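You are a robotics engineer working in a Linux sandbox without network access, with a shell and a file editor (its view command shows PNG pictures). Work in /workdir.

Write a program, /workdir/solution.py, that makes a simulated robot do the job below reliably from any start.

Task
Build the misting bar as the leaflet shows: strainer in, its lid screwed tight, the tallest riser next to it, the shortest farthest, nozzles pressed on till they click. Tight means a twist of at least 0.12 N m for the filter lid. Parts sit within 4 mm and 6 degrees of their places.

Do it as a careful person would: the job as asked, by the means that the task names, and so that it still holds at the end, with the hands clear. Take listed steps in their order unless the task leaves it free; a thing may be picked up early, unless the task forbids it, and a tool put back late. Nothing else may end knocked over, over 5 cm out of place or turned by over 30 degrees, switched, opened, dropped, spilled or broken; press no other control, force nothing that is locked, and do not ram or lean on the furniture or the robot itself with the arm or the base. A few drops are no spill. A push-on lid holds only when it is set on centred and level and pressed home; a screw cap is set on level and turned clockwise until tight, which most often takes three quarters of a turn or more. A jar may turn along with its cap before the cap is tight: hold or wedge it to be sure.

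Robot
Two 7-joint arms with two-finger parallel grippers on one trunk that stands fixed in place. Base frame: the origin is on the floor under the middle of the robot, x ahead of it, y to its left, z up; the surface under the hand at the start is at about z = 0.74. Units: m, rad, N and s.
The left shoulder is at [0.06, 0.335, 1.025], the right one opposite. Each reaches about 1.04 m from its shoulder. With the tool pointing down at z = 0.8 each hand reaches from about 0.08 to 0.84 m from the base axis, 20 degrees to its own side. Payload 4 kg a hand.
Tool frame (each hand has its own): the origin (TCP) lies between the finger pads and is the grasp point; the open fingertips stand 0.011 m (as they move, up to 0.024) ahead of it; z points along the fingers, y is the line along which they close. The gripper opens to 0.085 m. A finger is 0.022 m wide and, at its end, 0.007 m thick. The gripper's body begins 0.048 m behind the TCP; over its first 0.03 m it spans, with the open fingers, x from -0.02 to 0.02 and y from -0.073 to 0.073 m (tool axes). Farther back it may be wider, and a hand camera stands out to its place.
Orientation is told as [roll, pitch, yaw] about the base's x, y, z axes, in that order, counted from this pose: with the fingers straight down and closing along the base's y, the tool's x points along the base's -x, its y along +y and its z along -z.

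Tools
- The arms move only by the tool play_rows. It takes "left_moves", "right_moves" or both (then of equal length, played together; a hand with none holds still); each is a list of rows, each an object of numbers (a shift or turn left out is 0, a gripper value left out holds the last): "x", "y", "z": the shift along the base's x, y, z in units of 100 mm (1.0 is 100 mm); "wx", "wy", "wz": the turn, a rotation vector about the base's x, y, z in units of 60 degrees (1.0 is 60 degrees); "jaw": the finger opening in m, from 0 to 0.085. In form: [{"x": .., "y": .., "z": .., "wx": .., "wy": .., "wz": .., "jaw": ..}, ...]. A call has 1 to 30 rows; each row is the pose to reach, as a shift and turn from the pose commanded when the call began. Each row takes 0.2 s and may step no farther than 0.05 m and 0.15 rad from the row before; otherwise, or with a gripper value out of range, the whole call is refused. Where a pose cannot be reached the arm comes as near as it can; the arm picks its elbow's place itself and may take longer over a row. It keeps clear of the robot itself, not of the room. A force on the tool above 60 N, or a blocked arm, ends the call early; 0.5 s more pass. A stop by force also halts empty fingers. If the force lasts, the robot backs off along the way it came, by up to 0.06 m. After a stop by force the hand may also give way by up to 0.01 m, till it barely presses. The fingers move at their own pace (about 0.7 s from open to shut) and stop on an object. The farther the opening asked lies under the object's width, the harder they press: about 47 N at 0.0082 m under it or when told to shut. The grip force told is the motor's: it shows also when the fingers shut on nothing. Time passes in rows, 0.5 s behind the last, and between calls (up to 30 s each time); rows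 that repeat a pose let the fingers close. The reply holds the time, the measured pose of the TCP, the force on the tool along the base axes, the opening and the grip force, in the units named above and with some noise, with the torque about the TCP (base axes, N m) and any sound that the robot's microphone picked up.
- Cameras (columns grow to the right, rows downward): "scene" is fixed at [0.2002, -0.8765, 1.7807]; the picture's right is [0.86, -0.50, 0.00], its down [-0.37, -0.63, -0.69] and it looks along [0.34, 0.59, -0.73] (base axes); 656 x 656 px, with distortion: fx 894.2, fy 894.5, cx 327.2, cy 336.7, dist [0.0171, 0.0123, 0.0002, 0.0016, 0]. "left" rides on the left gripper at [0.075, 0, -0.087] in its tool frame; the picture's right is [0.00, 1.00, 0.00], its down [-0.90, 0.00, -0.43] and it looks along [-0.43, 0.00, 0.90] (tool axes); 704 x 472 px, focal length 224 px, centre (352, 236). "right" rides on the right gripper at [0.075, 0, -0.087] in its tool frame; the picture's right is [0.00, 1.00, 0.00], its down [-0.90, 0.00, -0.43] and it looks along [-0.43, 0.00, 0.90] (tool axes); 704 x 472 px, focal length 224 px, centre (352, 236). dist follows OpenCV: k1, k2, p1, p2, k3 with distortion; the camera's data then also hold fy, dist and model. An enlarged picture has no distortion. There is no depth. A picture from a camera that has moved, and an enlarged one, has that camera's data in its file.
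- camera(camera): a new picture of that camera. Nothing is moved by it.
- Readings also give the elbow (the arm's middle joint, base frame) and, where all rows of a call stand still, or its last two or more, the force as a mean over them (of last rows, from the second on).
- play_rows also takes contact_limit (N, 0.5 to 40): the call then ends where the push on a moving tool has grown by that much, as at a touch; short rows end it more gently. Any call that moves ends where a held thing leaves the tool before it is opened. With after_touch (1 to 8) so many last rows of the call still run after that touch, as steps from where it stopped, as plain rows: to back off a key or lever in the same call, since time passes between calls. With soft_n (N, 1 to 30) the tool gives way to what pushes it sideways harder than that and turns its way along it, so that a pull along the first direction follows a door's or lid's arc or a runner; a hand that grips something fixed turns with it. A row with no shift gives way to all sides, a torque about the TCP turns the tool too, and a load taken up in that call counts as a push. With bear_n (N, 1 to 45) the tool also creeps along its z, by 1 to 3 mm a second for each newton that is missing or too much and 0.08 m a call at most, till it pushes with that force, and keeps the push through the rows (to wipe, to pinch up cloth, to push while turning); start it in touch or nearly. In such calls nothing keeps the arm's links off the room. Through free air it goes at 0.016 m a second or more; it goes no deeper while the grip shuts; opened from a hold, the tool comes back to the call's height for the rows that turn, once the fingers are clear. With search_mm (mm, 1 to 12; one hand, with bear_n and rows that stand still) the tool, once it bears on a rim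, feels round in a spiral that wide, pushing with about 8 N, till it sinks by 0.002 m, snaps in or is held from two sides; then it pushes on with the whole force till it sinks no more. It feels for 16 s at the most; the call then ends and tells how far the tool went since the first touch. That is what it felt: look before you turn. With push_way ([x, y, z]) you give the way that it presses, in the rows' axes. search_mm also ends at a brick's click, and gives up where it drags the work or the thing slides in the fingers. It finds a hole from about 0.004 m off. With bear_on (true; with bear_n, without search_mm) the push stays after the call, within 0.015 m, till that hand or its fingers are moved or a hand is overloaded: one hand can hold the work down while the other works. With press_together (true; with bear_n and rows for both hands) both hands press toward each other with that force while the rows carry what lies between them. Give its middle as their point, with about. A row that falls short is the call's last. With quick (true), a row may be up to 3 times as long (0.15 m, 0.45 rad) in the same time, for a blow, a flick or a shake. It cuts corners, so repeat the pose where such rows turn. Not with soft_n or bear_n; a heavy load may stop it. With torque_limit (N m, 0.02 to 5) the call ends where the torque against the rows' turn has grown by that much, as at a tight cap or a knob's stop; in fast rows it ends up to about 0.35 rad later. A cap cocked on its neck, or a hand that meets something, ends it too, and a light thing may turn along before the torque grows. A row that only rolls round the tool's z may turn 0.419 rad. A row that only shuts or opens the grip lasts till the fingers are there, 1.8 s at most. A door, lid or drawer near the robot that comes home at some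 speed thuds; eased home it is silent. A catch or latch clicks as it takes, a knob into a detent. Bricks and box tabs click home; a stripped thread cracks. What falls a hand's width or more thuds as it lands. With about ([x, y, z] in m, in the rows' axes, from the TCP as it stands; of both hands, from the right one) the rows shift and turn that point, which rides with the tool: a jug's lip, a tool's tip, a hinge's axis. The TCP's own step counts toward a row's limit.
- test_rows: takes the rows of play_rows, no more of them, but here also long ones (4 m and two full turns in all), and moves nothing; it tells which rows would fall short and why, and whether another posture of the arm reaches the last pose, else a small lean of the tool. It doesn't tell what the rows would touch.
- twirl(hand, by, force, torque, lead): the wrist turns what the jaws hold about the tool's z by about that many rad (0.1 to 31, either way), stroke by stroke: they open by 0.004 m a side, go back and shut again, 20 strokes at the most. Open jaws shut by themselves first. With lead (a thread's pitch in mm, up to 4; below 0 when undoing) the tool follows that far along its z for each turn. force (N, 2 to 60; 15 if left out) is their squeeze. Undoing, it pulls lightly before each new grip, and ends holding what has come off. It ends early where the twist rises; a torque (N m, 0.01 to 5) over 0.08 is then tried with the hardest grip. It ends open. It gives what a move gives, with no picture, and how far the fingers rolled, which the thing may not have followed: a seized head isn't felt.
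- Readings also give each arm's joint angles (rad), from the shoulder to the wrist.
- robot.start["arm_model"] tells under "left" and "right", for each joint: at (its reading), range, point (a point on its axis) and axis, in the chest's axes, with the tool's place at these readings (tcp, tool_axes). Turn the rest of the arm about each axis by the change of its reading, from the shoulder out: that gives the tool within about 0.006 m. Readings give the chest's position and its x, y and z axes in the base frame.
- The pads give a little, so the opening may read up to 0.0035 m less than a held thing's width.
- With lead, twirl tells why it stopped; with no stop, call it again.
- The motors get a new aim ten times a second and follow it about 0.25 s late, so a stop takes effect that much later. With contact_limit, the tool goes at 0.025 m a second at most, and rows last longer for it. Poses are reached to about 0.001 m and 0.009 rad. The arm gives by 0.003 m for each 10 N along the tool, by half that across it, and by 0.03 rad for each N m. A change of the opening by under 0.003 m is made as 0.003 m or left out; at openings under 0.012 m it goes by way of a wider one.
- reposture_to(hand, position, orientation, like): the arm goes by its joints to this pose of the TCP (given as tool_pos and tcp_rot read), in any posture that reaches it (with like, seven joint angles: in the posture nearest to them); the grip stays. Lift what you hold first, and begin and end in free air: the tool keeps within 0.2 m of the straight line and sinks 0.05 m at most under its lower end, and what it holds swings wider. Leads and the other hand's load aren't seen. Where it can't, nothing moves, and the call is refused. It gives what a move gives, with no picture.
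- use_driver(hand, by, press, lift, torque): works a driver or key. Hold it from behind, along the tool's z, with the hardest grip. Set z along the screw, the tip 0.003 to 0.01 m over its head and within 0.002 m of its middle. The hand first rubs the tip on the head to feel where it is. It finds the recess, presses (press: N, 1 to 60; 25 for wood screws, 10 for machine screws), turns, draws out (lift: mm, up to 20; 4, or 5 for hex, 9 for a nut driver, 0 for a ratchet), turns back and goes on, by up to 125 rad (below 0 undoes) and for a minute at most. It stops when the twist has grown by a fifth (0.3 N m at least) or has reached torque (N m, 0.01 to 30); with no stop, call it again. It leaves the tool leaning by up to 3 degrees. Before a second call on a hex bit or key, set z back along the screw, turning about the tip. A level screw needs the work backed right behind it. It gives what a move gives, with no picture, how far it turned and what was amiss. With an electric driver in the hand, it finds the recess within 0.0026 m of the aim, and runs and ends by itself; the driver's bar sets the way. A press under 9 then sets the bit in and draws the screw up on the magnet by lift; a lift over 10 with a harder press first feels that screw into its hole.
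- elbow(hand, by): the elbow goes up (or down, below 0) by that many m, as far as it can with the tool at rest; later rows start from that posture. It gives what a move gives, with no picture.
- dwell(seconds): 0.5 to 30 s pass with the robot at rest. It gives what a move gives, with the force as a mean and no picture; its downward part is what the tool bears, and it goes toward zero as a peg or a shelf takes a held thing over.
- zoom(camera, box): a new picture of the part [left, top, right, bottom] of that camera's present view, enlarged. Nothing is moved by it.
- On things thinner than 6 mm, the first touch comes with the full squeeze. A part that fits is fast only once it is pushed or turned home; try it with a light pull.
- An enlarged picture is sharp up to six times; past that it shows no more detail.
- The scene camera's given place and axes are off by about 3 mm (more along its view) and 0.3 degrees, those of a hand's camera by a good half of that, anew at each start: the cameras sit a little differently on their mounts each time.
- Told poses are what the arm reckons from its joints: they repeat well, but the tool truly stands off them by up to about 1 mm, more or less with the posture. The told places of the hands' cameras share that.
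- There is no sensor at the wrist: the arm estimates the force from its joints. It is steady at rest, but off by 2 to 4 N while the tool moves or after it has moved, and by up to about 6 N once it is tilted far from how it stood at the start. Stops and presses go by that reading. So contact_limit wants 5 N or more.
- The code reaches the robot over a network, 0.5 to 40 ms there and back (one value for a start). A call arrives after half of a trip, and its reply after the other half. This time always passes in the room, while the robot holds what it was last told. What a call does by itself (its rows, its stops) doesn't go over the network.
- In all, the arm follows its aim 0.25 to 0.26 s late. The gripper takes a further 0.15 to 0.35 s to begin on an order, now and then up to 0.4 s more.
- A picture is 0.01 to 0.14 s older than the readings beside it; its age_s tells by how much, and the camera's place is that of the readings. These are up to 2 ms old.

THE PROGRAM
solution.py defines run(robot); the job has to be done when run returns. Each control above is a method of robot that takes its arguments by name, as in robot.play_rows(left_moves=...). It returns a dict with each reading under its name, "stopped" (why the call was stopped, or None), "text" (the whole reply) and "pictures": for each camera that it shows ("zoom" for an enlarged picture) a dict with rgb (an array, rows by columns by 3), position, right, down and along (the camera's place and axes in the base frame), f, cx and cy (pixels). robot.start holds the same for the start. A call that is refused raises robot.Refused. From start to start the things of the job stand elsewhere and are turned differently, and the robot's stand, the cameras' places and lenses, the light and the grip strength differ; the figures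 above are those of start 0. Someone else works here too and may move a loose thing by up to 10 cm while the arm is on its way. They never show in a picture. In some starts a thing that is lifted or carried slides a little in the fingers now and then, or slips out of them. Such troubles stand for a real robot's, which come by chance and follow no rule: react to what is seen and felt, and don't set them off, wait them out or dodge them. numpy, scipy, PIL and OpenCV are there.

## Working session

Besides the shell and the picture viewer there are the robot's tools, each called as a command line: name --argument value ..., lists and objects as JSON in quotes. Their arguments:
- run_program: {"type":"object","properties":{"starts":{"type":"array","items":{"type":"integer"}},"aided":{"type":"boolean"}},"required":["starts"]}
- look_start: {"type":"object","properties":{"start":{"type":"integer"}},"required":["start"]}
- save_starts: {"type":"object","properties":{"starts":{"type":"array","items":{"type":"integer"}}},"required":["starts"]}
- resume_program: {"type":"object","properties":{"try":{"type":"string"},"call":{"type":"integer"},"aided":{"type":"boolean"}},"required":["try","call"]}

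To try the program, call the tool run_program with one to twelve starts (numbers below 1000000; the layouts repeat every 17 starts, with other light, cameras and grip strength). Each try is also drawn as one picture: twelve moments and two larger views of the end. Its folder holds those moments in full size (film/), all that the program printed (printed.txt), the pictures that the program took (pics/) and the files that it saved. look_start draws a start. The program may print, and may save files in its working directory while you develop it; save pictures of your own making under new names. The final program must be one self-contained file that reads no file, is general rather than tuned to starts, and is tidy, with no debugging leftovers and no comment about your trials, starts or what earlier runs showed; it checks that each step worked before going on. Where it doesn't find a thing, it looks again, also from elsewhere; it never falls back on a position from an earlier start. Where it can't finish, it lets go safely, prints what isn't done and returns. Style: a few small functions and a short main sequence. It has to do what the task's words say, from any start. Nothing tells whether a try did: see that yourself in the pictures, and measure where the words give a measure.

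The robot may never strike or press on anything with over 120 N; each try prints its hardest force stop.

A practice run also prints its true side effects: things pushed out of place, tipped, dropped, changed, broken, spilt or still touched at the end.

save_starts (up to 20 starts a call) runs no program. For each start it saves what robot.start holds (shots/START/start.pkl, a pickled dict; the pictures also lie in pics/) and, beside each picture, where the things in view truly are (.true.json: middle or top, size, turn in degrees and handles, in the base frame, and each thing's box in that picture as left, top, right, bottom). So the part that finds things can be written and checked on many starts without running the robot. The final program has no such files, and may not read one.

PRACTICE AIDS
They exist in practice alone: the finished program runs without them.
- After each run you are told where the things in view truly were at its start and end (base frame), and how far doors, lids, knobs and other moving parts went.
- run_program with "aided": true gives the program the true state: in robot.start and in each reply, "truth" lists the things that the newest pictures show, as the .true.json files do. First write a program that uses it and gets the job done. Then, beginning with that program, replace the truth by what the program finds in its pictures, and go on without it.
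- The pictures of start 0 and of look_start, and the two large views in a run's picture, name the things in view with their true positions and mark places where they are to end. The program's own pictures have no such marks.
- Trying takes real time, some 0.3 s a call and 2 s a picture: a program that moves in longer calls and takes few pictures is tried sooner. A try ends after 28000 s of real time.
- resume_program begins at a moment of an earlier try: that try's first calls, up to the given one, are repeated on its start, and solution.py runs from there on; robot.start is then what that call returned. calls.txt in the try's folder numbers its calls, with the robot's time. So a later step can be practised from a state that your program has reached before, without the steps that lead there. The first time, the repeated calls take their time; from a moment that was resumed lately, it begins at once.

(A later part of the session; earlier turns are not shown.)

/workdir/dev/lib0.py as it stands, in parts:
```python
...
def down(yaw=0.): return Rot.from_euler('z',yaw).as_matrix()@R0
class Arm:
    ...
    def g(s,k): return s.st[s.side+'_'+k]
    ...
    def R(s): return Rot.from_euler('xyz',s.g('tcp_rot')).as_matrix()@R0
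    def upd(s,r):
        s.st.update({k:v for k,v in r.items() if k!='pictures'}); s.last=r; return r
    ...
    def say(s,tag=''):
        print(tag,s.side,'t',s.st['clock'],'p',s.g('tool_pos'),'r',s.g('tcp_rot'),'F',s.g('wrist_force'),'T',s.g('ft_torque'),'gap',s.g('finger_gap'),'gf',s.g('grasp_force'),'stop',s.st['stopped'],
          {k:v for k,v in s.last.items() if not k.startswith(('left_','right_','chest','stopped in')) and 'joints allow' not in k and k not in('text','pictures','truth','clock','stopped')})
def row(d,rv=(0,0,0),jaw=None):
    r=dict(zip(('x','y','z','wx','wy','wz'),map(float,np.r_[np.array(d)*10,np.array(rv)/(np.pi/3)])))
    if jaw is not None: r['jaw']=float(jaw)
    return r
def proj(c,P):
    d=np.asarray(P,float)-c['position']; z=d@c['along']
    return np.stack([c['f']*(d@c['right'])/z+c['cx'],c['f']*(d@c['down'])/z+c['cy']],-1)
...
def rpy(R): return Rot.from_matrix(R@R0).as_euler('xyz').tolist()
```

View /tmp/a.png

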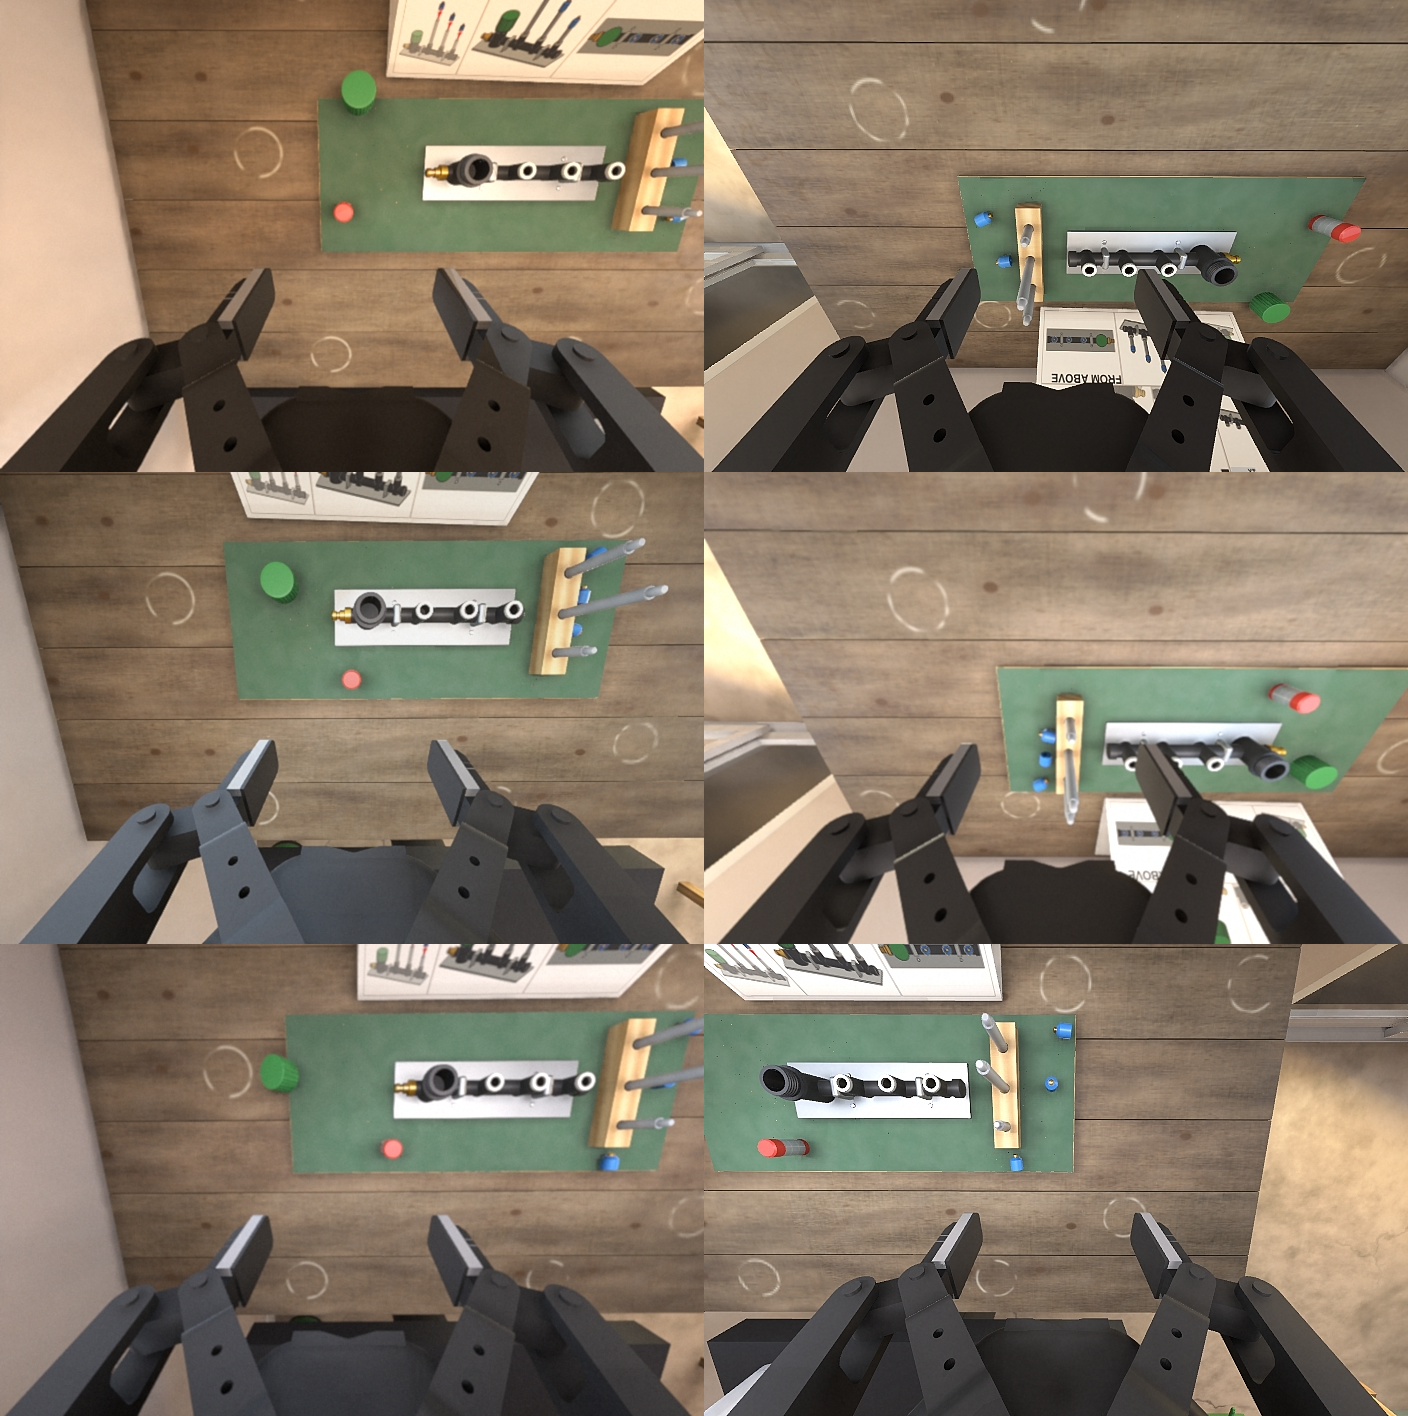

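View /workdir/start0/pics/000_scene.png

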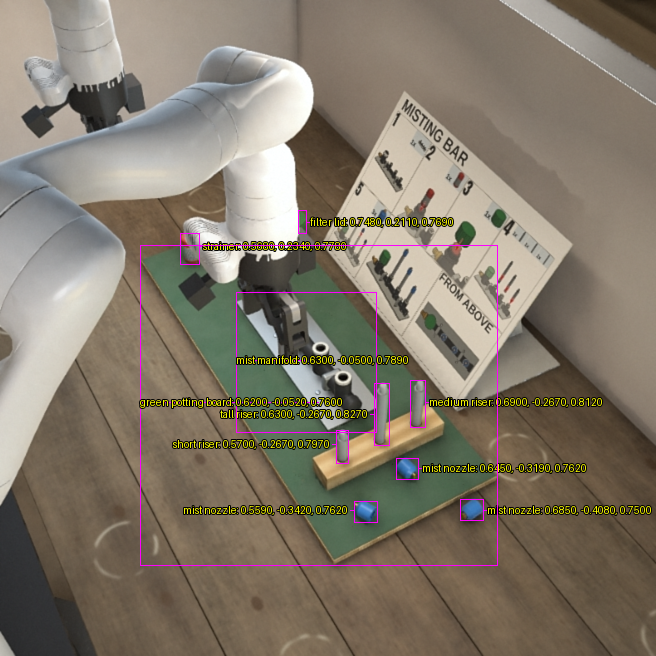

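```bash
cd /workdir; cat > /tmp/v.py <<'E'
import pickle,sys
import numpy as np
np.set_printoptions(precision=3,suppress=True,linewidth=200)
for s in (0,18,19,22,26,28,31,32):
    print(s,[pickle.load(open(f'runs/012_start{s}/ov_{h}.pkl','rb'))['position'] for h in ('left','right')])
for s in range(17):
    st=pickle.load(open(f'shots/{s}/start.pkl','rb'))
    print(s,st['left_tool_pos'],st['left_tcp_rot'],st['left_joint angles'],st['right_tool_pos'],st['right_tcp_rot'],st['right_joint angles'])
st=pickle.load(open(f'shots/0/start.pkl','rb'))
for k,v in st['arm_model']['right'].items(): print(k,v)
E
python3 /tmp/v.py; cat runs/012_start0/calls.txt | cut -c1-300
```

```text
0 [array([0.6  , 0.22 , 1.155]), array([ 0.422, -0.22 ,  1.117])]
18 [array([0.6  , 0.219, 1.154]), array([ 0.601, -0.299,  1.154])]
19 [array([0.6  , 0.22 , 1.154]), array([ 0.451, -0.137,  1.092])]
22 [array([0.6  , 0.22 , 1.154]), array([ 0.6  , -0.298,  1.155])]
26 [array([0.6  , 0.221, 1.155]), array([ 0.601, -0.301,  1.154])]
28 [array([0.599, 0.221, 1.155]), array([ 0.601, -0.301,  1.154])]
31 [array([0.601, 0.221, 1.155]), array([ 0.6  , -0.301,  1.153])]
32 [array([0.6  , 0.222, 1.155]), array([ 0.322, -0.231,  1.186])]
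0 [0.441, 0.1292, 1.055] [0.0, 0.0, 0.0] [0.059, 0.358, -0.611, 1.459, 0.206, 1.389, 2.464] [0.4968, -0.2206, 1.0303] [0.0, 0.0, 0.002] [-0.339, 0.511, -0.941, 1.45, 0.414, 1.388, 2.527]
1 [0.4235, 0.1787, 1.0719] [0.0, 0.0, 0.0] [-0.033, 0.246, -0.55, 1.532, 0.129, 1.4, 2.616] [0.4251, -0.1755, 1.065] [0.001, -0.002, 0.0] [-0.204, 0.3, -0.808, 1.539, 0.22, 1.395, 2.522]
2 [0.496, 0.222, 1.0529] [0.0, 0.0, 0.0] [-0.197, 0.417, -0.67, 1.403, 0.258, 1.408, 2.669] [0.4469, -0.1092, 1.1048] [0.0, 0.0, 0.0] [0.243, 0.349, -0.417, 1.274, 0.138, 1.546, 2.501]
3 [0.5099, 0.189, 1.0199] [-0.002, -0.002, 0.002] [-0.223, 0.555, -0.887, 1.403, 0.428, 1.382, 2.473] [0.4062, -0.6534, 1.0165] [0.0, 0.0, 0.0] [-0.677, 0.415, 0.117, 1.426, -0.049, 1.302, -2.346]
4 [0.5085, 0.1916, 1.0396] [0.0, 0.0, 0.002] [-0.199, 0.52, -0.834, 1.36, 0.38, 1.426, 2.519] [0.498, -0.2194, 1.0034] [0.0, -0.002, -0.002] [-0.365, 0.564, -1.002, 1.508, 0.483, 1.335, 2.459]
5 [0.4634, 0.2839, 1.0287] [0.0, -0.001, 0.0] [-0.489, 0.363, -0.836, 1.599, 0.278, 1.302, 2.752] [0.4502, -0.0928, 1.0715] [0.0, 0.0, 0.0] [0.274, 0.384, -0.414, 1.332, 0.152, 1.456, 2.464]
6 [0.5055, 0.1991, 1.0356] [0.0, 0.0, 0.002] [-0.126, 0.461, -0.648, 1.393, 0.278, 1.379, 2.615] [0.4898, -0.2372, 1.0677] [-0.002, -0.002, 0.0] [-0.478, 0.553, -1.19, 1.389, 0.511, 1.532, 2.468]
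7 [0.4933, 0.2277, 1.0404] [0.0, 0.0, 0.0] [-0.157, 0.396, -0.576, 1.449, 0.216, 1.361, 2.714] [0.4925, -0.2298, 1.0428] [0.0, -0.002, 0.0] [-0.452, 0.569, -1.154, 1.438, 0.518, 1.463, 2.447]
8 [0.5017, 0.209, 1.0087] [0.0, 0.0, 0.002] [-0.408, 0.674, -1.218, 1.47, 0.632, 1.435, 2.32] [0.315, -0.5673, 1.0591] [0.0, 0.0, 0.0] [-0.674, 0.099, 0.093, 1.712, -0.01, 1.33, -2.375]
9 [0.5047, 0.2021, 1.0433] [0.002, 0.0, 0.004] [-0.223, 0.497, -0.827, 1.375, 0.365, 1.424, 2.545] [0.4029, -0.2219, 1.1005] [0.0, 0.0, 0.0] [-0.661, 0.333, -1.316, 1.539, 0.323, 1.517, 2.485]
10 [0.4211, 0.1853, 1.0972] [0.0, -0.002, 0.0] [-0.077, 0.227, -0.585, 1.475, 0.126, 1.475, 2.634] [0.4947, -0.2244, 1.0506] [0.002, 0.0, 0.0] [-0.417, 0.553, -1.11, 1.408, 0.49, 1.477, 2.466]
11 [0.481, 0.2532, 1.0573] [0.0, -0.002, 0.002] [-0.143, 0.323, -0.449, 1.468, 0.141, 1.382, 2.827] [0.4017, -0.6573, 1.0094] [0.0, 0.0, 0.0] [-0.735, 0.421, 0.049, 1.442, -0.021, 1.281, -2.356]
12 [0.436, 0.1469, 1.1097] [0.0, 0.0, 0.0] [0.11, 0.286, -0.478, 1.351, 0.131, 1.536, 2.566] [0.4043, -0.2191, 1.092] [0.0, -0.002, 0.002] [-0.644, 0.342, -1.304, 1.557, 0.33, 1.494, 2.471]
13 [0.4338, 0.1513, 1.109] [0.0, 0.002, 0.0] [0.133, 0.272, -0.429, 1.363, 0.112, 1.531, 2.59] [0.3146, -0.5665, 1.0637] [0.0, 0.0, 0.0] [-0.792, 0.099, -0.042, 1.696, 0.003, 1.346, -2.393]
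14 [0.4168, 0.1941, 1.0815] [0.0, 0.0, 0.0] [-0.176, 0.229, -0.682, 1.539, 0.145, 1.424, 2.628] [0.3236, -0.5578, 1.0632] [0.004, 0.0, -0.002] [-0.63, 0.098, 0.099, 1.7, -0.012, 1.346, -2.412]
15 [0.5062, 0.1974, 1.0312] [0.0, 0.0, 0.0] [-0.119, 0.466, -0.644, 1.4, 0.279, 1.368, 2.613] [0.4238, -0.1801, 1.0942] [0.0, 0.0, -0.002] [-0.227, 0.284, -0.829, 1.466, 0.209, 1.482, 2.539]
16 [0.5353, 0.2868, 1.0036] [-0.002, 0.0, 0.0] [-0.565, 0.771, -1.304, 1.412, 0.74, 1.501, 2.44] [0.4015, -0.6578, 1.0156] [0.0, 0.0, 0.0] [-0.757, 0.417, 0.014, 1.426, -0.005, 1.3, -2.368]
at [-0.33877, 0.51086, -0.94038, 1.45037, 0.41329, 1.38823, 2.52759]
range [[-3.05433, 3.05433], [-2.19911, 2.19911], [-3.05433, 3.05433], [0.03491, 2.53073], [-3.05433, 3.05433], [-2.04204, 2.04204], [-3.05433, 3.05433]]
point [[0.06, -0.33, -0.1284], [0.0582, -0.3351, 0.0], [0.1531, -0.3753, 0.1835], [0.2472, -0.4044, 0.3695], [0.4116, -0.2812, 0.3343], [0.4966, -0.2209, 0.3151], [0.4966, -0.2208, 0.1476]]
axis [[0.0, 0.0, 1.0], [0.3323, 0.9432, 0.0], [-0.4612, 0.1625, -0.8723], [-0.4687, 0.7901, 0.395], [-0.8034, -0.5672, 0.1813], [-0.5768, 0.8169, -0.0001], [-0.0003, -0.0001, 1.0]]
slides [False, False, False, False, False, False, False]
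tcp [0.4966, -0.2207, 0.0056]
tool_axes [[-1.0, -0.0007, -0.0003], [-0.0007, 1.0, 0.0001], [0.0003, 0.0001, -1.0]]
1 0.1 s test_rows
2 6.4 s play_rows
3 7.1 s play_rows
4 7.1 s test_rows
5 7.1 s test_rows
6 7.1 s camera
7 7.1 s camera
```

```bash
cd /workdir; cat > dev/e10.py <<'E'
def path(A,p,R,other):
    R0_=A.R; ax=np.cross(R0_[:,2],R[:,2]); s=np.linalg.norm(ax); sw=ax/max(s,1e-9)*np.arctan2(s,R0_[:,2]@R[:,2])
    tw=Rot.from_matrix((Rot.from_rotvec(sw).as_matrix()@R0_).T@R).as_rotvec()[2]
    t=tw-np.sign(tw)*2*np.pi*other
    n=29
    return t,[row((np.array(p)-A.p)*u,Rot.from_matrix(Rot.from_rotvec(sw*u).as_matrix()@R0_@Rot.from_rotvec([0,0,t*u]).as_matrix()@R0_.T).as_rotvec()) for u in np.arange(1,n+1)/n]
def run(robot):
    st=dict(robot.start); L=Arm(robot,'left',st); Rr=Arm(robot,'right',st)
    O=Rot.from_euler('y',-0.26).as_matrix()@down(np.pi)
    for o in (0,1):
        t,rows=path(Rr,[0.55,-0.30,1.05],O,o)
        for rr in (rows,rows[2::3]+rows[-1:]):
            r=robot.test_rows(right_moves=rr); print(round(t,2),len(rr),r)
    t0=time.time()
    try:
        Rr.upd(robot.reposture_to(hand='right',position=[0.55,-0.30,1.05],orientation=rpy(O))); Rr.say(); print(Rr.g('joint angles'),time.time()-t0)
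    except robot.Refused as e: print(e)
E
cat dev/lib0.py dev/e10.py > solution.py
```

```text
(no output)
```

run_program --starts '[0]'

```text
start 0: the program ran to its end; ended at 8 s after 5 calls; force stops 0; side effects: none; picture: runs/013_start0/film.png
truly, at the start (base frame, m): strainer middle [0.568, 0.234, 0.778], turned -95.0 degrees; tall riser middle [0.63, -0.267, 0.827], turned -90.0 degrees; medium riser middle [0.69, -0.267, 0.812], turned -90.0 degrees; short riser middle [0.57, -0.267, 0.797], turned -90.0 degrees; filter lid middle [0.748, 0.211, 0.769], turned -97.0 degrees; mist nozzle middle [0.559, -0.342, 0.762], turned 116.0 degrees; mist nozzle middle [0.645, -0.319, 0.762], turned -79.0 degrees; mist nozzle middle [0.685, -0.408, 0.75], turned -82.0 degrees; mist manifold middle [0.63, -0.05, 0.789], turned -90.0 degrees; green potting board middle [0.62, -0.052, 0.76], turned -90.0 degrees
truly, at the end (base frame, m): strainer middle [0.568, 0.234, 0.778], turned -95.0 degrees; tall riser middle [0.63, -0.267, 0.827], turned -90.0 degrees; medium riser middle [0.69, -0.267, 0.812], turned -90.0 degrees; short riser middle [0.57, -0.267, 0.797], turned -90.0 degrees; filter lid middle [0.748, 0.211, 0.769], turned -97.0 degrees; mist nozzle middle [0.559, -0.342, 0.762], turned 116.0 degrees; mist nozzle middle [0.645, -0.319, 0.762], turned -79.0 degrees; mist nozzle middle [0.685, -0.408, 0.75], turned -82.0 degrees; mist manifold middle [0.63, -0.05, 0.789], turned -90.0 degrees; green potting board middle [0.62, -0.052, 0.76], turned -90.0 degrees
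-3.14 29 {'stopped': None, 'text': 'right hand would fall short: row 11, 12, 13, 14, 15, 16, 17, 18, 19, 20, 21, 22, 23, 24, 25, 26, 27, 28, 29 (row 11: joint 6, 7 at its end (1 is at the shoulder); short by 0.003 m and 0.052 rad; another posture of the arm reaches the last pose)', 'right hand would fall short': 'row 11, 12, 13, 14, 15, 16, 17, 18, 19, 20, 21, 22, 23, 24, 25, 26, 27, 28, 29 (row 11: joint 6, 7 at its end (1 is at the shoulder); short by 0.003 m and 0.052 rad; another posture of the arm reaches the last pose)', 'pictures': {}}
-3.14 10 {'stopped': None, 'text': 'right hand would fall short: row 4, 5, 6, 7, 8, 9, 10 (row 4: joint 6, 7 at its end (1 is at the shoulder); short by 0.006 m and 0.157 rad; another posture of the arm reaches the last pose)', 'right hand would fall short': 'row 4, 5, 6, 7, 8, 9, 10 (row 4: joint 6, 7 at its end (1 is at the shoulder); short by 0.006 m and 0.157 rad; another posture of the arm reaches the last pose)', 'pictures': {}}
3.14 29 {'stopped': None, 'text': 'right hand would fall short: row 29 (row 29: joint 6, 7 at its end (1 is at the shoulder); short by 0.003 m and 2.234 rad; another posture of the arm reaches the last pose)', 'right hand would fall short': 'row 29 (row 29: joint 6, 7 at its end (1 is at the shoulder); short by 0.003 m and 2.234 rad; another posture of the arm reaches the last pose)', 'pictures': {}}
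3.14 10 {'stopped': None, 'text': 'right hand would fall short: row 10 (row 10: joint 6, 7 at its end (1 is at the shoulder); short by 0.004 m and 2.234 rad; another posture of the arm reaches the last pose)', 'right hand would fall short': 'row 10 (row 10: joint 6, 7 at its end (1 is at the shoulder); short by 0.004 m and 2.234 rad; another posture of the arm reaches the last pose)', 'pictures': {}}
 right t 7.7 p [0.5501, -0.3, 1.0504] r [-0.003, 0.259, 3.14] F [0.5, -1.6, -1.4] T [0.05, 0.1, 0.07] gap 0.0853 gf 0.0 stop None {}
[0.55, 0.286, 0.642, 1.59, -0.213, 1.068, 0.129] 3.038858413696289
```

```bash
cd /workdir
cat > dev/e11.py <<'E'
def run(robot):
    st=dict(robot.start); L=Arm(robot,'left',st); Rr=Arm(robot,'right',st)
    O=Rot.from_euler('y',-0.26).as_matrix()@down(np.pi)
    out={}
    for A,y in ((L,0.22),(Rr,-0.30)):
        try: A.upd(robot.reposture_to(hand=A.side,position=[0.55,y,1.05],orientation=rpy(O),like=[0.55*(y<0),0.3,0.64*(y<0),1.59,0,1.07,0]))
        except robot.Refused as e: print(e)
        print(A.side,A.p,A.g('joint angles'))
    for A in (L,Rr):
        r=robot.camera(camera=A.side); c=r['pictures'][A.side]; c['truth']=r.get('truth'); c['zooms']=[]
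        for t in c['truth']:
            if t['name'] in ('green potting board','mist manifold'): continue
            if (A is L)!=(t['name'] in('strainer','filter lid')): continue
            P=np.array(t['centre']); u=proj(c,P); h=c['f']*(max(t['size'])/2+0.025)/((P-c['position'])@c['along'])
            b=[max(0,u[0]-h),max(0,u[1]-h),min(704,u[0]+h),min(472,u[1]+h)]
            z=robot.zoom(camera=A.side,box=[int(round(x)) for x in b])['pictures']['zoom']; z['truth']=t; c['zooms'].append(z)
        out[A.side]=c
    pickle.dump(out,open('ov.pkl','wb'))
E
cat dev/lib0.py dev/e11.py > solution.py; ls runs/004_start13/pics | head -8; cat runs/004_start13/pics/$(ls runs/004_start13/pics | grep zoom | grep json | head -1); python3 -c "
import pickle,glob
for f in sorted(glob.glob('runs/004_start13/*.pkl'))[:12]:
    c=pickle.load(open(f,'rb')); print(f,c['rgb'].shape,c['f'],c['cx'],c['cy'])"
```

```text
000_left.json
000_left.png
000_right.json
000_right.png
000_scene.json
000_scene.png
006_left.json
006_left.png
{"position": [0.6036, 0.1003, 0.9676], "right": [-0.0008, 1.0, -0.0032], "down": [0.8995, 0.0021, 0.4369], "along": [0.4369, -0.0025, -0.8995], "f": 979.7, "cx": 352.0, "cy": 214.1, "age_s": 0.044}runs/004_start13/bowl0.pkl (472, 704, 3) 979.7 352.0 214.1
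runs/004_start13/bowl0f.pkl (472, 704, 3) 224.2 352.0 236.0
runs/004_start13/bowl1.pkl (472, 704, 3) 988.9 345.4 207.3
runs/004_start13/bowl1f.pkl (472, 704, 3) 224.2 352.0 236.0
runs/004_start13/bowl2.pkl (472, 704, 3) 988.9 358.6 194.1
runs/004_start13/bowl2f.pkl (472, 704, 3) 224.2 352.0 236.0
runs/004_start13/bowl3.pkl (472, 704, 3) 988.9 349.8 211.7
runs/004_start13/bowl3f.pkl (472, 704, 3) 224.2 352.0 236.0
runs/004_start13/lid0.pkl (472, 704, 3) 970.7 349.8 147.2
runs/004_start13/lid0f.pkl (472, 704, 3) 224.2 352.0 236.0
runs/004_start13/lid1.pkl (472, 704, 3) 961.9 339.1 150.2
runs/004_start13/lid1f.pkl (472, 704, 3) 224.2 352.0 236.0
```

run_program --starts '[0,1,2,3,4,5,6,7,8]' --aided true

```text
start 0: the program ran to its end; ended at 16 s after 12 calls; force stops 0; side effects: none; picture: runs/014_start0/film.png
truly, at the start (base frame, m): strainer middle [0.568, 0.234, 0.778], turned -95.0 degrees; tall riser middle [0.63, -0.267, 0.827], turned -90.0 degrees; medium riser middle [0.69, -0.267, 0.812], turned -90.0 degrees; short riser middle [0.57, -0.267, 0.797], turned -90.0 degrees; filter lid middle [0.748, 0.211, 0.769], turned -97.0 degrees; mist nozzle middle [0.559, -0.342, 0.762], turned 116.0 degrees; mist nozzle middle [0.645, -0.319, 0.762], turned -79.0 degrees; mist nozzle middle [0.685, -0.408, 0.75], turned -82.0 degrees; mist manifold middle [0.63, -0.05, 0.789], turned -90.0 degrees; green potting board middle [0.62, -0.052, 0.76], turned -90.0 degrees
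truly, at the end (base frame, m): strainer middle [0.568, 0.234, 0.778], turned -95.0 degrees; tall riser middle [0.63, -0.267, 0.827], turned -90.0 degrees; medium riser middle [0.69, -0.267, 0.812], turned -90.0 degrees; short riser middle [0.57, -0.267, 0.797], turned -90.0 degrees; filter lid middle [0.748, 0.211, 0.769], turned -97.0 degrees; mist nozzle middle [0.559, -0.342, 0.762], turned 116.0 degrees; mist nozzle middle [0.645, -0.319, 0.762], turned -79.0 degrees; mist nozzle middle [0.685, -0.408, 0.75], turned -82.0 degrees; mist manifold middle [0.63, -0.05, 0.789], turned -90.0 degrees; green potting board middle [0.62, -0.052, 0.76], turned -90.0 degrees
left [0.5499 0.2195 1.0499] [0.297, 0.291, 0.045, 1.532, 0.063, 1.07, -0.276]
right [ 0.5491 -0.2998  1.0497] [0.454, 0.269, 0.506, 1.593, -0.157, 1.054, 0.082]

start 1: the program ran to its end; ended at 17 s after 12 calls; force stops 0; side effects: none; picture: runs/014_start1/film.png
truly, at the start (base frame, m): strainer middle [0.503, 0.223, 0.755], turned -95.0 degrees; tall riser middle [0.68, -0.217, 0.827], turned -90.0 degrees; medium riser middle [0.74, -0.217, 0.812], turned -90.0 degrees; short riser middle [0.62, -0.217, 0.797], turned -90.0 degrees; filter lid middle [0.728, 0.301, 0.769], turned 52.0 degrees; mist nozzle middle [0.584, -0.264, 0.762], turned 47.0 degrees; mist nozzle middle [0.686, -0.312, 0.762], turned 17.0 degrees; mist nozzle middle [0.728, -0.279, 0.762], turned 50.0 degrees; mist manifold middle [0.68, 0.0, 0.789], turned -90.0 degrees; green potting board middle [0.67, -0.002, 0.76], turned -90.0 degrees
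truly, at the end (base frame, m): strainer middle [0.503, 0.223, 0.755], turned -95.0 degrees; tall riser middle [0.68, -0.217, 0.827], turned -90.0 degrees; medium riser middle [0.74, -0.217, 0.812], turned -90.0 degrees; short riser middle [0.62, -0.217, 0.797], turned -90.0 degrees; filter lid middle [0.728, 0.301, 0.769], turned 52.0 degrees; mist nozzle middle [0.584, -0.264, 0.762], turned 47.0 degrees; mist nozzle middle [0.686, -0.312, 0.762], turned 17.0 degrees; mist nozzle middle [0.728, -0.279, 0.762], turned 50.0 degrees; mist manifold middle [0.68, 0.0, 0.789], turned -90.0 degrees; green potting board middle [0.67, -0.002, 0.76], turned -90.0 degrees
left [0.5498 0.22   1.0498] [0.279, 0.288, 0.03, 1.541, 0.063, 1.059, -0.276]
right [ 0.5498 -0.3001  1.0501] [0.456, 0.274, 0.51, 1.587, -0.157, 1.063, 0.08]

start 2: the program ran to its end; ended at 17 s after 13 calls; force stops 0; side effects: none; picture: runs/014_start2/film.png
truly, at the start (base frame, m): strainer middle [0.579, 0.22, 0.778], turned -58.0 degrees; tall riser middle [0.68, -0.117, 0.827], turned -90.0 degrees; medium riser middle [0.74, -0.117, 0.812], turned -90.0 degrees; short riser middle [0.62, -0.117, 0.797], turned -90.0 degrees; filter lid middle [0.73, 0.333, 0.769], turned -90.0 degrees; mist nozzle middle [0.658, -0.154, 0.762], turned -103.0 degrees; mist nozzle middle [0.712, -0.157, 0.762], turned -5.0 degrees; mist nozzle middle [0.766, -0.165, 0.762], turned 120.0 degrees; mist manifold middle [0.68, 0.099, 0.789], turned -90.0 degrees; green potting board middle [0.67, 0.098, 0.76], turned -90.0 degrees
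truly, at the end (base frame, m): strainer middle [0.579, 0.22, 0.778], turned -58.0 degrees; tall riser middle [0.68, -0.117, 0.827], turned -90.0 degrees; medium riser middle [0.74, -0.117, 0.812], turned -90.0 degrees; short riser middle [0.62, -0.117, 0.797], turned -90.0 degrees; filter lid middle [0.73, 0.333, 0.769], turned -90.0 degrees; mist nozzle middle [0.658, -0.154, 0.762], turned -103.0 degrees; mist nozzle middle [0.712, -0.157, 0.762], turned -5.0 degrees; mist nozzle middle [0.766, -0.165, 0.762], turned 120.0 degrees; mist manifold middle [0.68, 0.099, 0.789], turned -90.0 degrees; green potting board middle [0.67, 0.098, 0.76], turned -90.0 degrees; misting bar leaflet middle [0.927, 0.173, 0.873], turned -92.0 degrees
left [0.5498 0.2203 1.0505] [0.276, 0.291, 0.023, 1.529, 0.065, 1.075, -0.278]
right [ 0.5503 -0.3004  1.0505] [0.464, 0.272, 0.518, 1.588, -0.157, 1.059, 0.086]

start 3: the program ran to its end; ended at 17 s after 12 calls; force stops 0; side effects: none; picture: runs/014_start3/film.png
truly, at the start (base frame, m): strainer middle [0.629, 0.275, 0.778], turned 41.0 degrees; tall riser middle [0.68, -0.217, 0.827], turned -90.0 degrees; medium riser middle [0.74, -0.217, 0.812], turned -90.0 degrees; short riser middle [0.62, -0.217, 0.797], turned -90.0 degrees; filter lid middle [0.703, 0.28, 0.769], turned 150.0 degrees; mist nozzle middle [0.596, -0.369, 0.751], turned -116.0 degrees; mist nozzle middle [0.686, -0.312, 0.762], turned -36.0 degrees; mist nozzle middle [0.784, -0.295, 0.763], turned 121.0 degrees; mist manifold middle [0.68, 0.0, 0.789], turned -90.0 degrees; green potting board middle [0.67, -0.002, 0.76], turned -90.0 degrees
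truly, at the end (base frame, m): strainer middle [0.629, 0.275, 0.778], turned 41.0 degrees; tall riser middle [0.68, -0.217, 0.827], turned -90.0 degrees; medium riser middle [0.74, -0.217, 0.812], turned -90.0 degrees; short riser middle [0.62, -0.217, 0.797], turned -90.0 degrees; filter lid middle [0.703, 0.28, 0.769], turned 150.0 degrees; mist nozzle middle [0.596, -0.369, 0.751], turned -116.0 degrees; mist nozzle middle [0.686, -0.312, 0.762], turned -36.0 degrees; mist nozzle middle [0.784, -0.295, 0.763], turned 121.0 degrees; mist manifold middle [0.68, 0.0, 0.789], turned -90.0 degrees; green potting board middle [0.67, -0.002, 0.76], turned -90.0 degrees
left [0.5499 0.2199 1.0498] [0.244, 0.293, -0.017, 1.529, 0.08, 1.072, -0.293]
right [ 0.5505 -0.3     1.0495] [0.469, 0.278, 0.531, 1.587, -0.168, 1.061, 0.087]

start 4: the program ran to its end; ended at 17 s after 12 calls; force stops 0; side effects: none; picture: runs/014_start4/film.png
truly, at the start (base frame, m): strainer middle [0.588, 0.21, 0.778], turned -116.0 degrees; tall riser middle [0.68, -0.217, 0.827], turned -90.0 degrees; medium riser middle [0.74, -0.217, 0.812], turned -90.0 degrees; short riser middle [0.62, -0.217, 0.797], turned -90.0 degrees; filter lid middle [0.759, 0.294, 0.769], turned -165.0 degrees; mist nozzle middle [0.586, -0.258, 0.762], turned -110.0 degrees; mist nozzle middle [0.699, -0.262, 0.762], turned -70.0 degrees; mist nozzle middle [0.776, -0.252, 0.762], turned 130.0 degrees; green potting board middle [0.67, -0.002, 0.76], turned -90.0 degrees; mist manifold middle [0.68, 0.0, 0.789], turned -90.0 degrees
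truly, at the end (base frame, m): strainer middle [0.588, 0.21, 0.778], turned -116.0 degrees; tall riser middle [0.68, -0.217, 0.827], turned -90.0 degrees; medium riser middle [0.74, -0.217, 0.812], turned -90.0 degrees; short riser middle [0.62, -0.217, 0.797], turned -90.0 degrees; filter lid middle [0.759, 0.294, 0.769], turned -165.0 degrees; mist nozzle middle [0.586, -0.258, 0.762], turned -110.0 degrees; mist nozzle middle [0.699, -0.262, 0.762], turned -70.0 degrees; mist nozzle middle [0.776, -0.252, 0.762], turned 130.0 degrees; mist manifold middle [0.68, 0.0, 0.789], turned -90.0 degrees; green potting board middle [0.67, -0.002, 0.76], turned -90.0 degrees
left [0.5504 0.2202 1.0495] [0.258, 0.291, -0.005, 1.534, 0.084, 1.066, -0.295]
right [ 0.5504 -0.3002  1.0506] [0.452, 0.274, 0.51, 1.583, -0.161, 1.063, 0.084]

start 5: the program ran to its end; ended at 17 s after 13 calls; force stops 0; side effects: none; picture: runs/014_start5/film.png
truly, at the start (base frame, m): strainer middle [0.564, 0.309, 0.778], turned -112.0 degrees; tall riser middle [0.63, -0.117, 0.827], turned -90.0 degrees; medium riser middle [0.69, -0.117, 0.812], turned -90.0 degrees; short riser middle [0.57, -0.117, 0.797], turned -90.0 degrees; filter lid middle [0.706, 0.332, 0.769], turned 46.0 degrees; mist nozzle middle [0.558, -0.216, 0.762], turned 141.0 degrees; mist nozzle middle [0.651, -0.171, 0.762], turned 29.0 degrees; mist nozzle middle [0.7, -0.192, 0.766], turned -90.0 degrees; mist manifold middle [0.63, 0.099, 0.789], turned -90.0 degrees; green potting board middle [0.62, 0.098, 0.76], turned -90.0 degrees
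truly, at the end (base frame, m): strainer middle [0.564, 0.309, 0.778], turned -112.0 degrees; tall riser middle [0.63, -0.117, 0.827], turned -90.0 degrees; medium riser middle [0.69, -0.117, 0.812], turned -90.0 degrees; short riser middle [0.57, -0.117, 0.797], turned -90.0 degrees; filter lid middle [0.706, 0.332, 0.769], turned 46.0 degrees; mist nozzle middle [0.558, -0.216, 0.762], turned 141.0 degrees; mist nozzle middle [0.651, -0.171, 0.762], turned 29.0 degrees; mist nozzle middle [0.7, -0.192, 0.766], turned -90.0 degrees; mist manifold middle [0.63, 0.099, 0.789], turned -90.0 degrees; green potting board middle [0.62, 0.098, 0.76], turned -90.0 degrees; misting bar leaflet middle [0.877, 0.123, 0.873], turned -91.0 degrees
left [0.5504 0.2201 1.0495] [0.248, 0.291, -0.01, 1.532, 0.075, 1.066, -0.283]
right [ 0.5499 -0.3001  1.0501] [0.468, 0.272, 0.524, 1.592, -0.159, 1.054, 0.084]

start 6: the program ran to its end; ended at 17 s after 12 calls; force stops 0; side effects: none; picture: runs/014_start6/film.png
truly, at the start (base frame, m): strainer middle [0.581, 0.232, 0.778], turned -122.0 degrees; tall riser middle [0.68, -0.217, 0.827], turned -90.0 degrees; medium riser middle [0.74, -0.217, 0.812], turned -90.0 degrees; short riser middle [0.62, -0.217, 0.797], turned -90.0 degrees; filter lid middle [0.755, 0.289, 0.769], turned 32.0 degrees; mist nozzle middle [0.6, -0.279, 0.762], turned -75.0 degrees; mist nozzle middle [0.673, -0.305, 0.762], turned 127.0 degrees; mist nozzle middle [0.782, -0.373, 0.75], turned -122.0 degrees; mist manifold middle [0.68, 0.0, 0.789], turned -90.0 degrees; green potting board middle [0.67, -0.002, 0.76], turned -90.0 degrees
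truly, at the end (base frame, m): strainer middle [0.581, 0.232, 0.778], turned -122.0 degrees; tall riser middle [0.68, -0.217, 0.827], turned -90.0 degrees; medium riser middle [0.74, -0.217, 0.812], turned -90.0 degrees; short riser middle [0.62, -0.217, 0.797], turned -90.0 degrees; filter lid middle [0.755, 0.289, 0.769], turned 32.0 degrees; mist nozzle middle [0.6, -0.279, 0.762], turned -75.0 degrees; mist nozzle middle [0.673, -0.305, 0.762], turned 127.0 degrees; mist nozzle middle [0.782, -0.373, 0.75], turned -122.0 degrees; mist manifold middle [0.68, 0.0, 0.789], turned -90.0 degrees; green potting board middle [0.67, -0.002, 0.76], turned -90.0 degrees
left [0.5501 0.2203 1.0501] [0.265, 0.288, 0.012, 1.538, 0.07, 1.061, -0.279]
right [ 0.5498 -0.3002  1.0495] [0.443, 0.269, 0.492, 1.592, -0.148, 1.052, 0.077]

start 7: the program ran to its end; ended at 17 s after 13 calls; force stops 0; side effects: none; picture: runs/014_start7/film.png
truly, at the start (base frame, m): strainer middle [0.516, 0.221, 0.778], turned 121.0 degrees; tall riser middle [0.63, -0.167, 0.827], turned -90.0 degrees; medium riser middle [0.69, -0.167, 0.812], turned -90.0 degrees; short riser middle [0.57, -0.167, 0.797], turned -90.0 degrees; filter lid middle [0.707, 0.287, 0.769], turned -26.0 degrees; mist nozzle middle [0.595, -0.209, 0.762], turned -163.0 degrees; mist nozzle middle [0.655, -0.259, 0.762], turned -35.0 degrees; mist nozzle middle [0.791, -0.272, 0.75], turned -46.0 degrees; mist manifold middle [0.63, 0.05, 0.789], turned -90.0 degrees; green potting board middle [0.62, 0.048, 0.76], turned -90.0 degrees
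truly, at the end (base frame, m): strainer middle [0.516, 0.221, 0.778], turned 121.0 degrees; tall riser middle [0.63, -0.167, 0.827], turned -90.0 degrees; medium riser middle [0.69, -0.167, 0.812], turned -90.0 degrees; short riser middle [0.57, -0.167, 0.797], turned -90.0 degrees; filter lid middle [0.707, 0.287, 0.769], turned -26.0 degrees; mist nozzle middle [0.595, -0.209, 0.762], turned -163.0 degrees; mist nozzle middle [0.655, -0.259, 0.762], turned -35.0 degrees; mist nozzle middle [0.791, -0.272, 0.75], turned -46.0 degrees; mist manifold middle [0.63, 0.05, 0.789], turned -90.0 degrees; green potting board middle [0.62, 0.048, 0.76], turned -90.0 degrees; misting bar leaflet middle [0.872, 0.031, 0.873], turned -92.0 degrees
left [0.55   0.2193 1.0501] [0.293, 0.291, 0.044, 1.531, 0.063, 1.07, -0.272]
right [ 0.5501 -0.2998  1.0504] [0.466, 0.274, 0.524, 1.587, -0.162, 1.063, 0.084]

start 8: the program ran to its end; ended at 16 s after 12 calls; force stops 0; side effects: none; picture: runs/014_start8/film.png
truly, at the start (base frame, m): strainer middle [0.578, 0.222, 0.778], turned 63.0 degrees; tall riser middle [0.68, -0.217, 0.827], turned -90.0 degrees; medium riser middle [0.74, -0.217, 0.812], turned -90.0 degrees; short riser middle [0.62, -0.217, 0.797], turned -90.0 degrees; filter lid middle [0.772, 0.283, 0.769], turned -99.0 degrees; mist nozzle middle [0.657, -0.312, 0.762], turned 12.0 degrees; mist nozzle middle [0.68, -0.25, 0.762], turned 4.0 degrees; mist nozzle middle [0.753, -0.323, 0.762], turned -34.0 degrees; mist manifold middle [0.68, 0.0, 0.789], turned -90.0 degrees; green potting board middle [0.67, -0.002, 0.76], turned -90.0 degrees
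truly, at the end (base frame, m): strainer middle [0.578, 0.222, 0.778], turned 63.0 degrees; tall riser middle [0.68, -0.217, 0.827], turned -90.0 degrees; medium riser middle [0.74, -0.217, 0.812], turned -90.0 degrees; short riser middle [0.62, -0.217, 0.797], turned -90.0 degrees; filter lid middle [0.772, 0.283, 0.769], turned -99.0 degrees; mist nozzle middle [0.657, -0.312, 0.762], turned 12.0 degrees; mist nozzle middle [0.68, -0.25, 0.762], turned 4.0 degrees; mist nozzle middle [0.753, -0.323, 0.762], turned -34.0 degrees; mist manifold middle [0.68, 0.0, 0.789], turned -90.0 degrees; green potting board middle [0.67, -0.002, 0.76], turned -90.0 degrees
left [0.5498 0.2202 1.0502] [0.262, 0.288, 0.003, 1.538, 0.077, 1.063, -0.286]
right [ 0.5496 -0.3003  1.05  ] [0.464, 0.272, 0.524, 1.592, -0.166, 1.058, 0.089]
```

```bash
cd /workdir; cat runs/014_start*/printed.txt
```

```text
left [0.5499 0.2195 1.0499] [0.297, 0.291, 0.045, 1.532, 0.063, 1.07, -0.276]
right [ 0.5491 -0.2998  1.0497] [0.454, 0.269, 0.506, 1.593, -0.157, 1.054, 0.082]
left [0.5498 0.22   1.0498] [0.279, 0.288, 0.03, 1.541, 0.063, 1.059, -0.276]
right [ 0.5498 -0.3001  1.0501] [0.456, 0.274, 0.51, 1.587, -0.157, 1.063, 0.08]
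left [0.5498 0.2203 1.0505] [0.276, 0.291, 0.023, 1.529, 0.065, 1.075, -0.278]
right [ 0.5503 -0.3004  1.0505] [0.464, 0.272, 0.518, 1.588, -0.157, 1.059, 0.086]
left [0.5499 0.2199 1.0498] [0.244, 0.293, -0.017, 1.529, 0.08, 1.072, -0.293]
right [ 0.5505 -0.3     1.0495] [0.469, 0.278, 0.531, 1.587, -0.168, 1.061, 0.087]
left [0.5504 0.2202 1.0495] [0.258, 0.291, -0.005, 1.534, 0.084, 1.066, -0.295]
right [ 0.5504 -0.3002  1.0506] [0.452, 0.274, 0.51, 1.583, -0.161, 1.063, 0.084]
left [0.5504 0.2201 1.0495] [0.248, 0.291, -0.01, 1.532, 0.075, 1.066, -0.283]
right [ 0.5499 -0.3001  1.0501] [0.468, 0.272, 0.524, 1.592, -0.159, 1.054, 0.084]
left [0.5501 0.2203 1.0501] [0.265, 0.288, 0.012, 1.538, 0.07, 1.061, -0.279]
right [ 0.5498 -0.3002  1.0495] [0.443, 0.269, 0.492, 1.592, -0.148, 1.052, 0.077]
left [0.55   0.2193 1.0501] [0.293, 0.291, 0.044, 1.531, 0.063, 1.07, -0.272]
right [ 0.5501 -0.2998  1.0504] [0.466, 0.274, 0.524, 1.587, -0.162, 1.063, 0.084]
left [0.5498 0.2202 1.0502] [0.262, 0.288, 0.003, 1.538, 0.077, 1.063, -0.286]
right [ 0.5496 -0.3003  1.05  ] [0.464, 0.272, 0.524, 1.592, -0.166, 1.058, 0.089]
```

```bash
cd /workdir; sed -i 's/^        print(A.side,A.p.*$//' dev/e11.py; cat dev/lib0.py dev/e11.py > solution.py
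```

```text
(no output)
```

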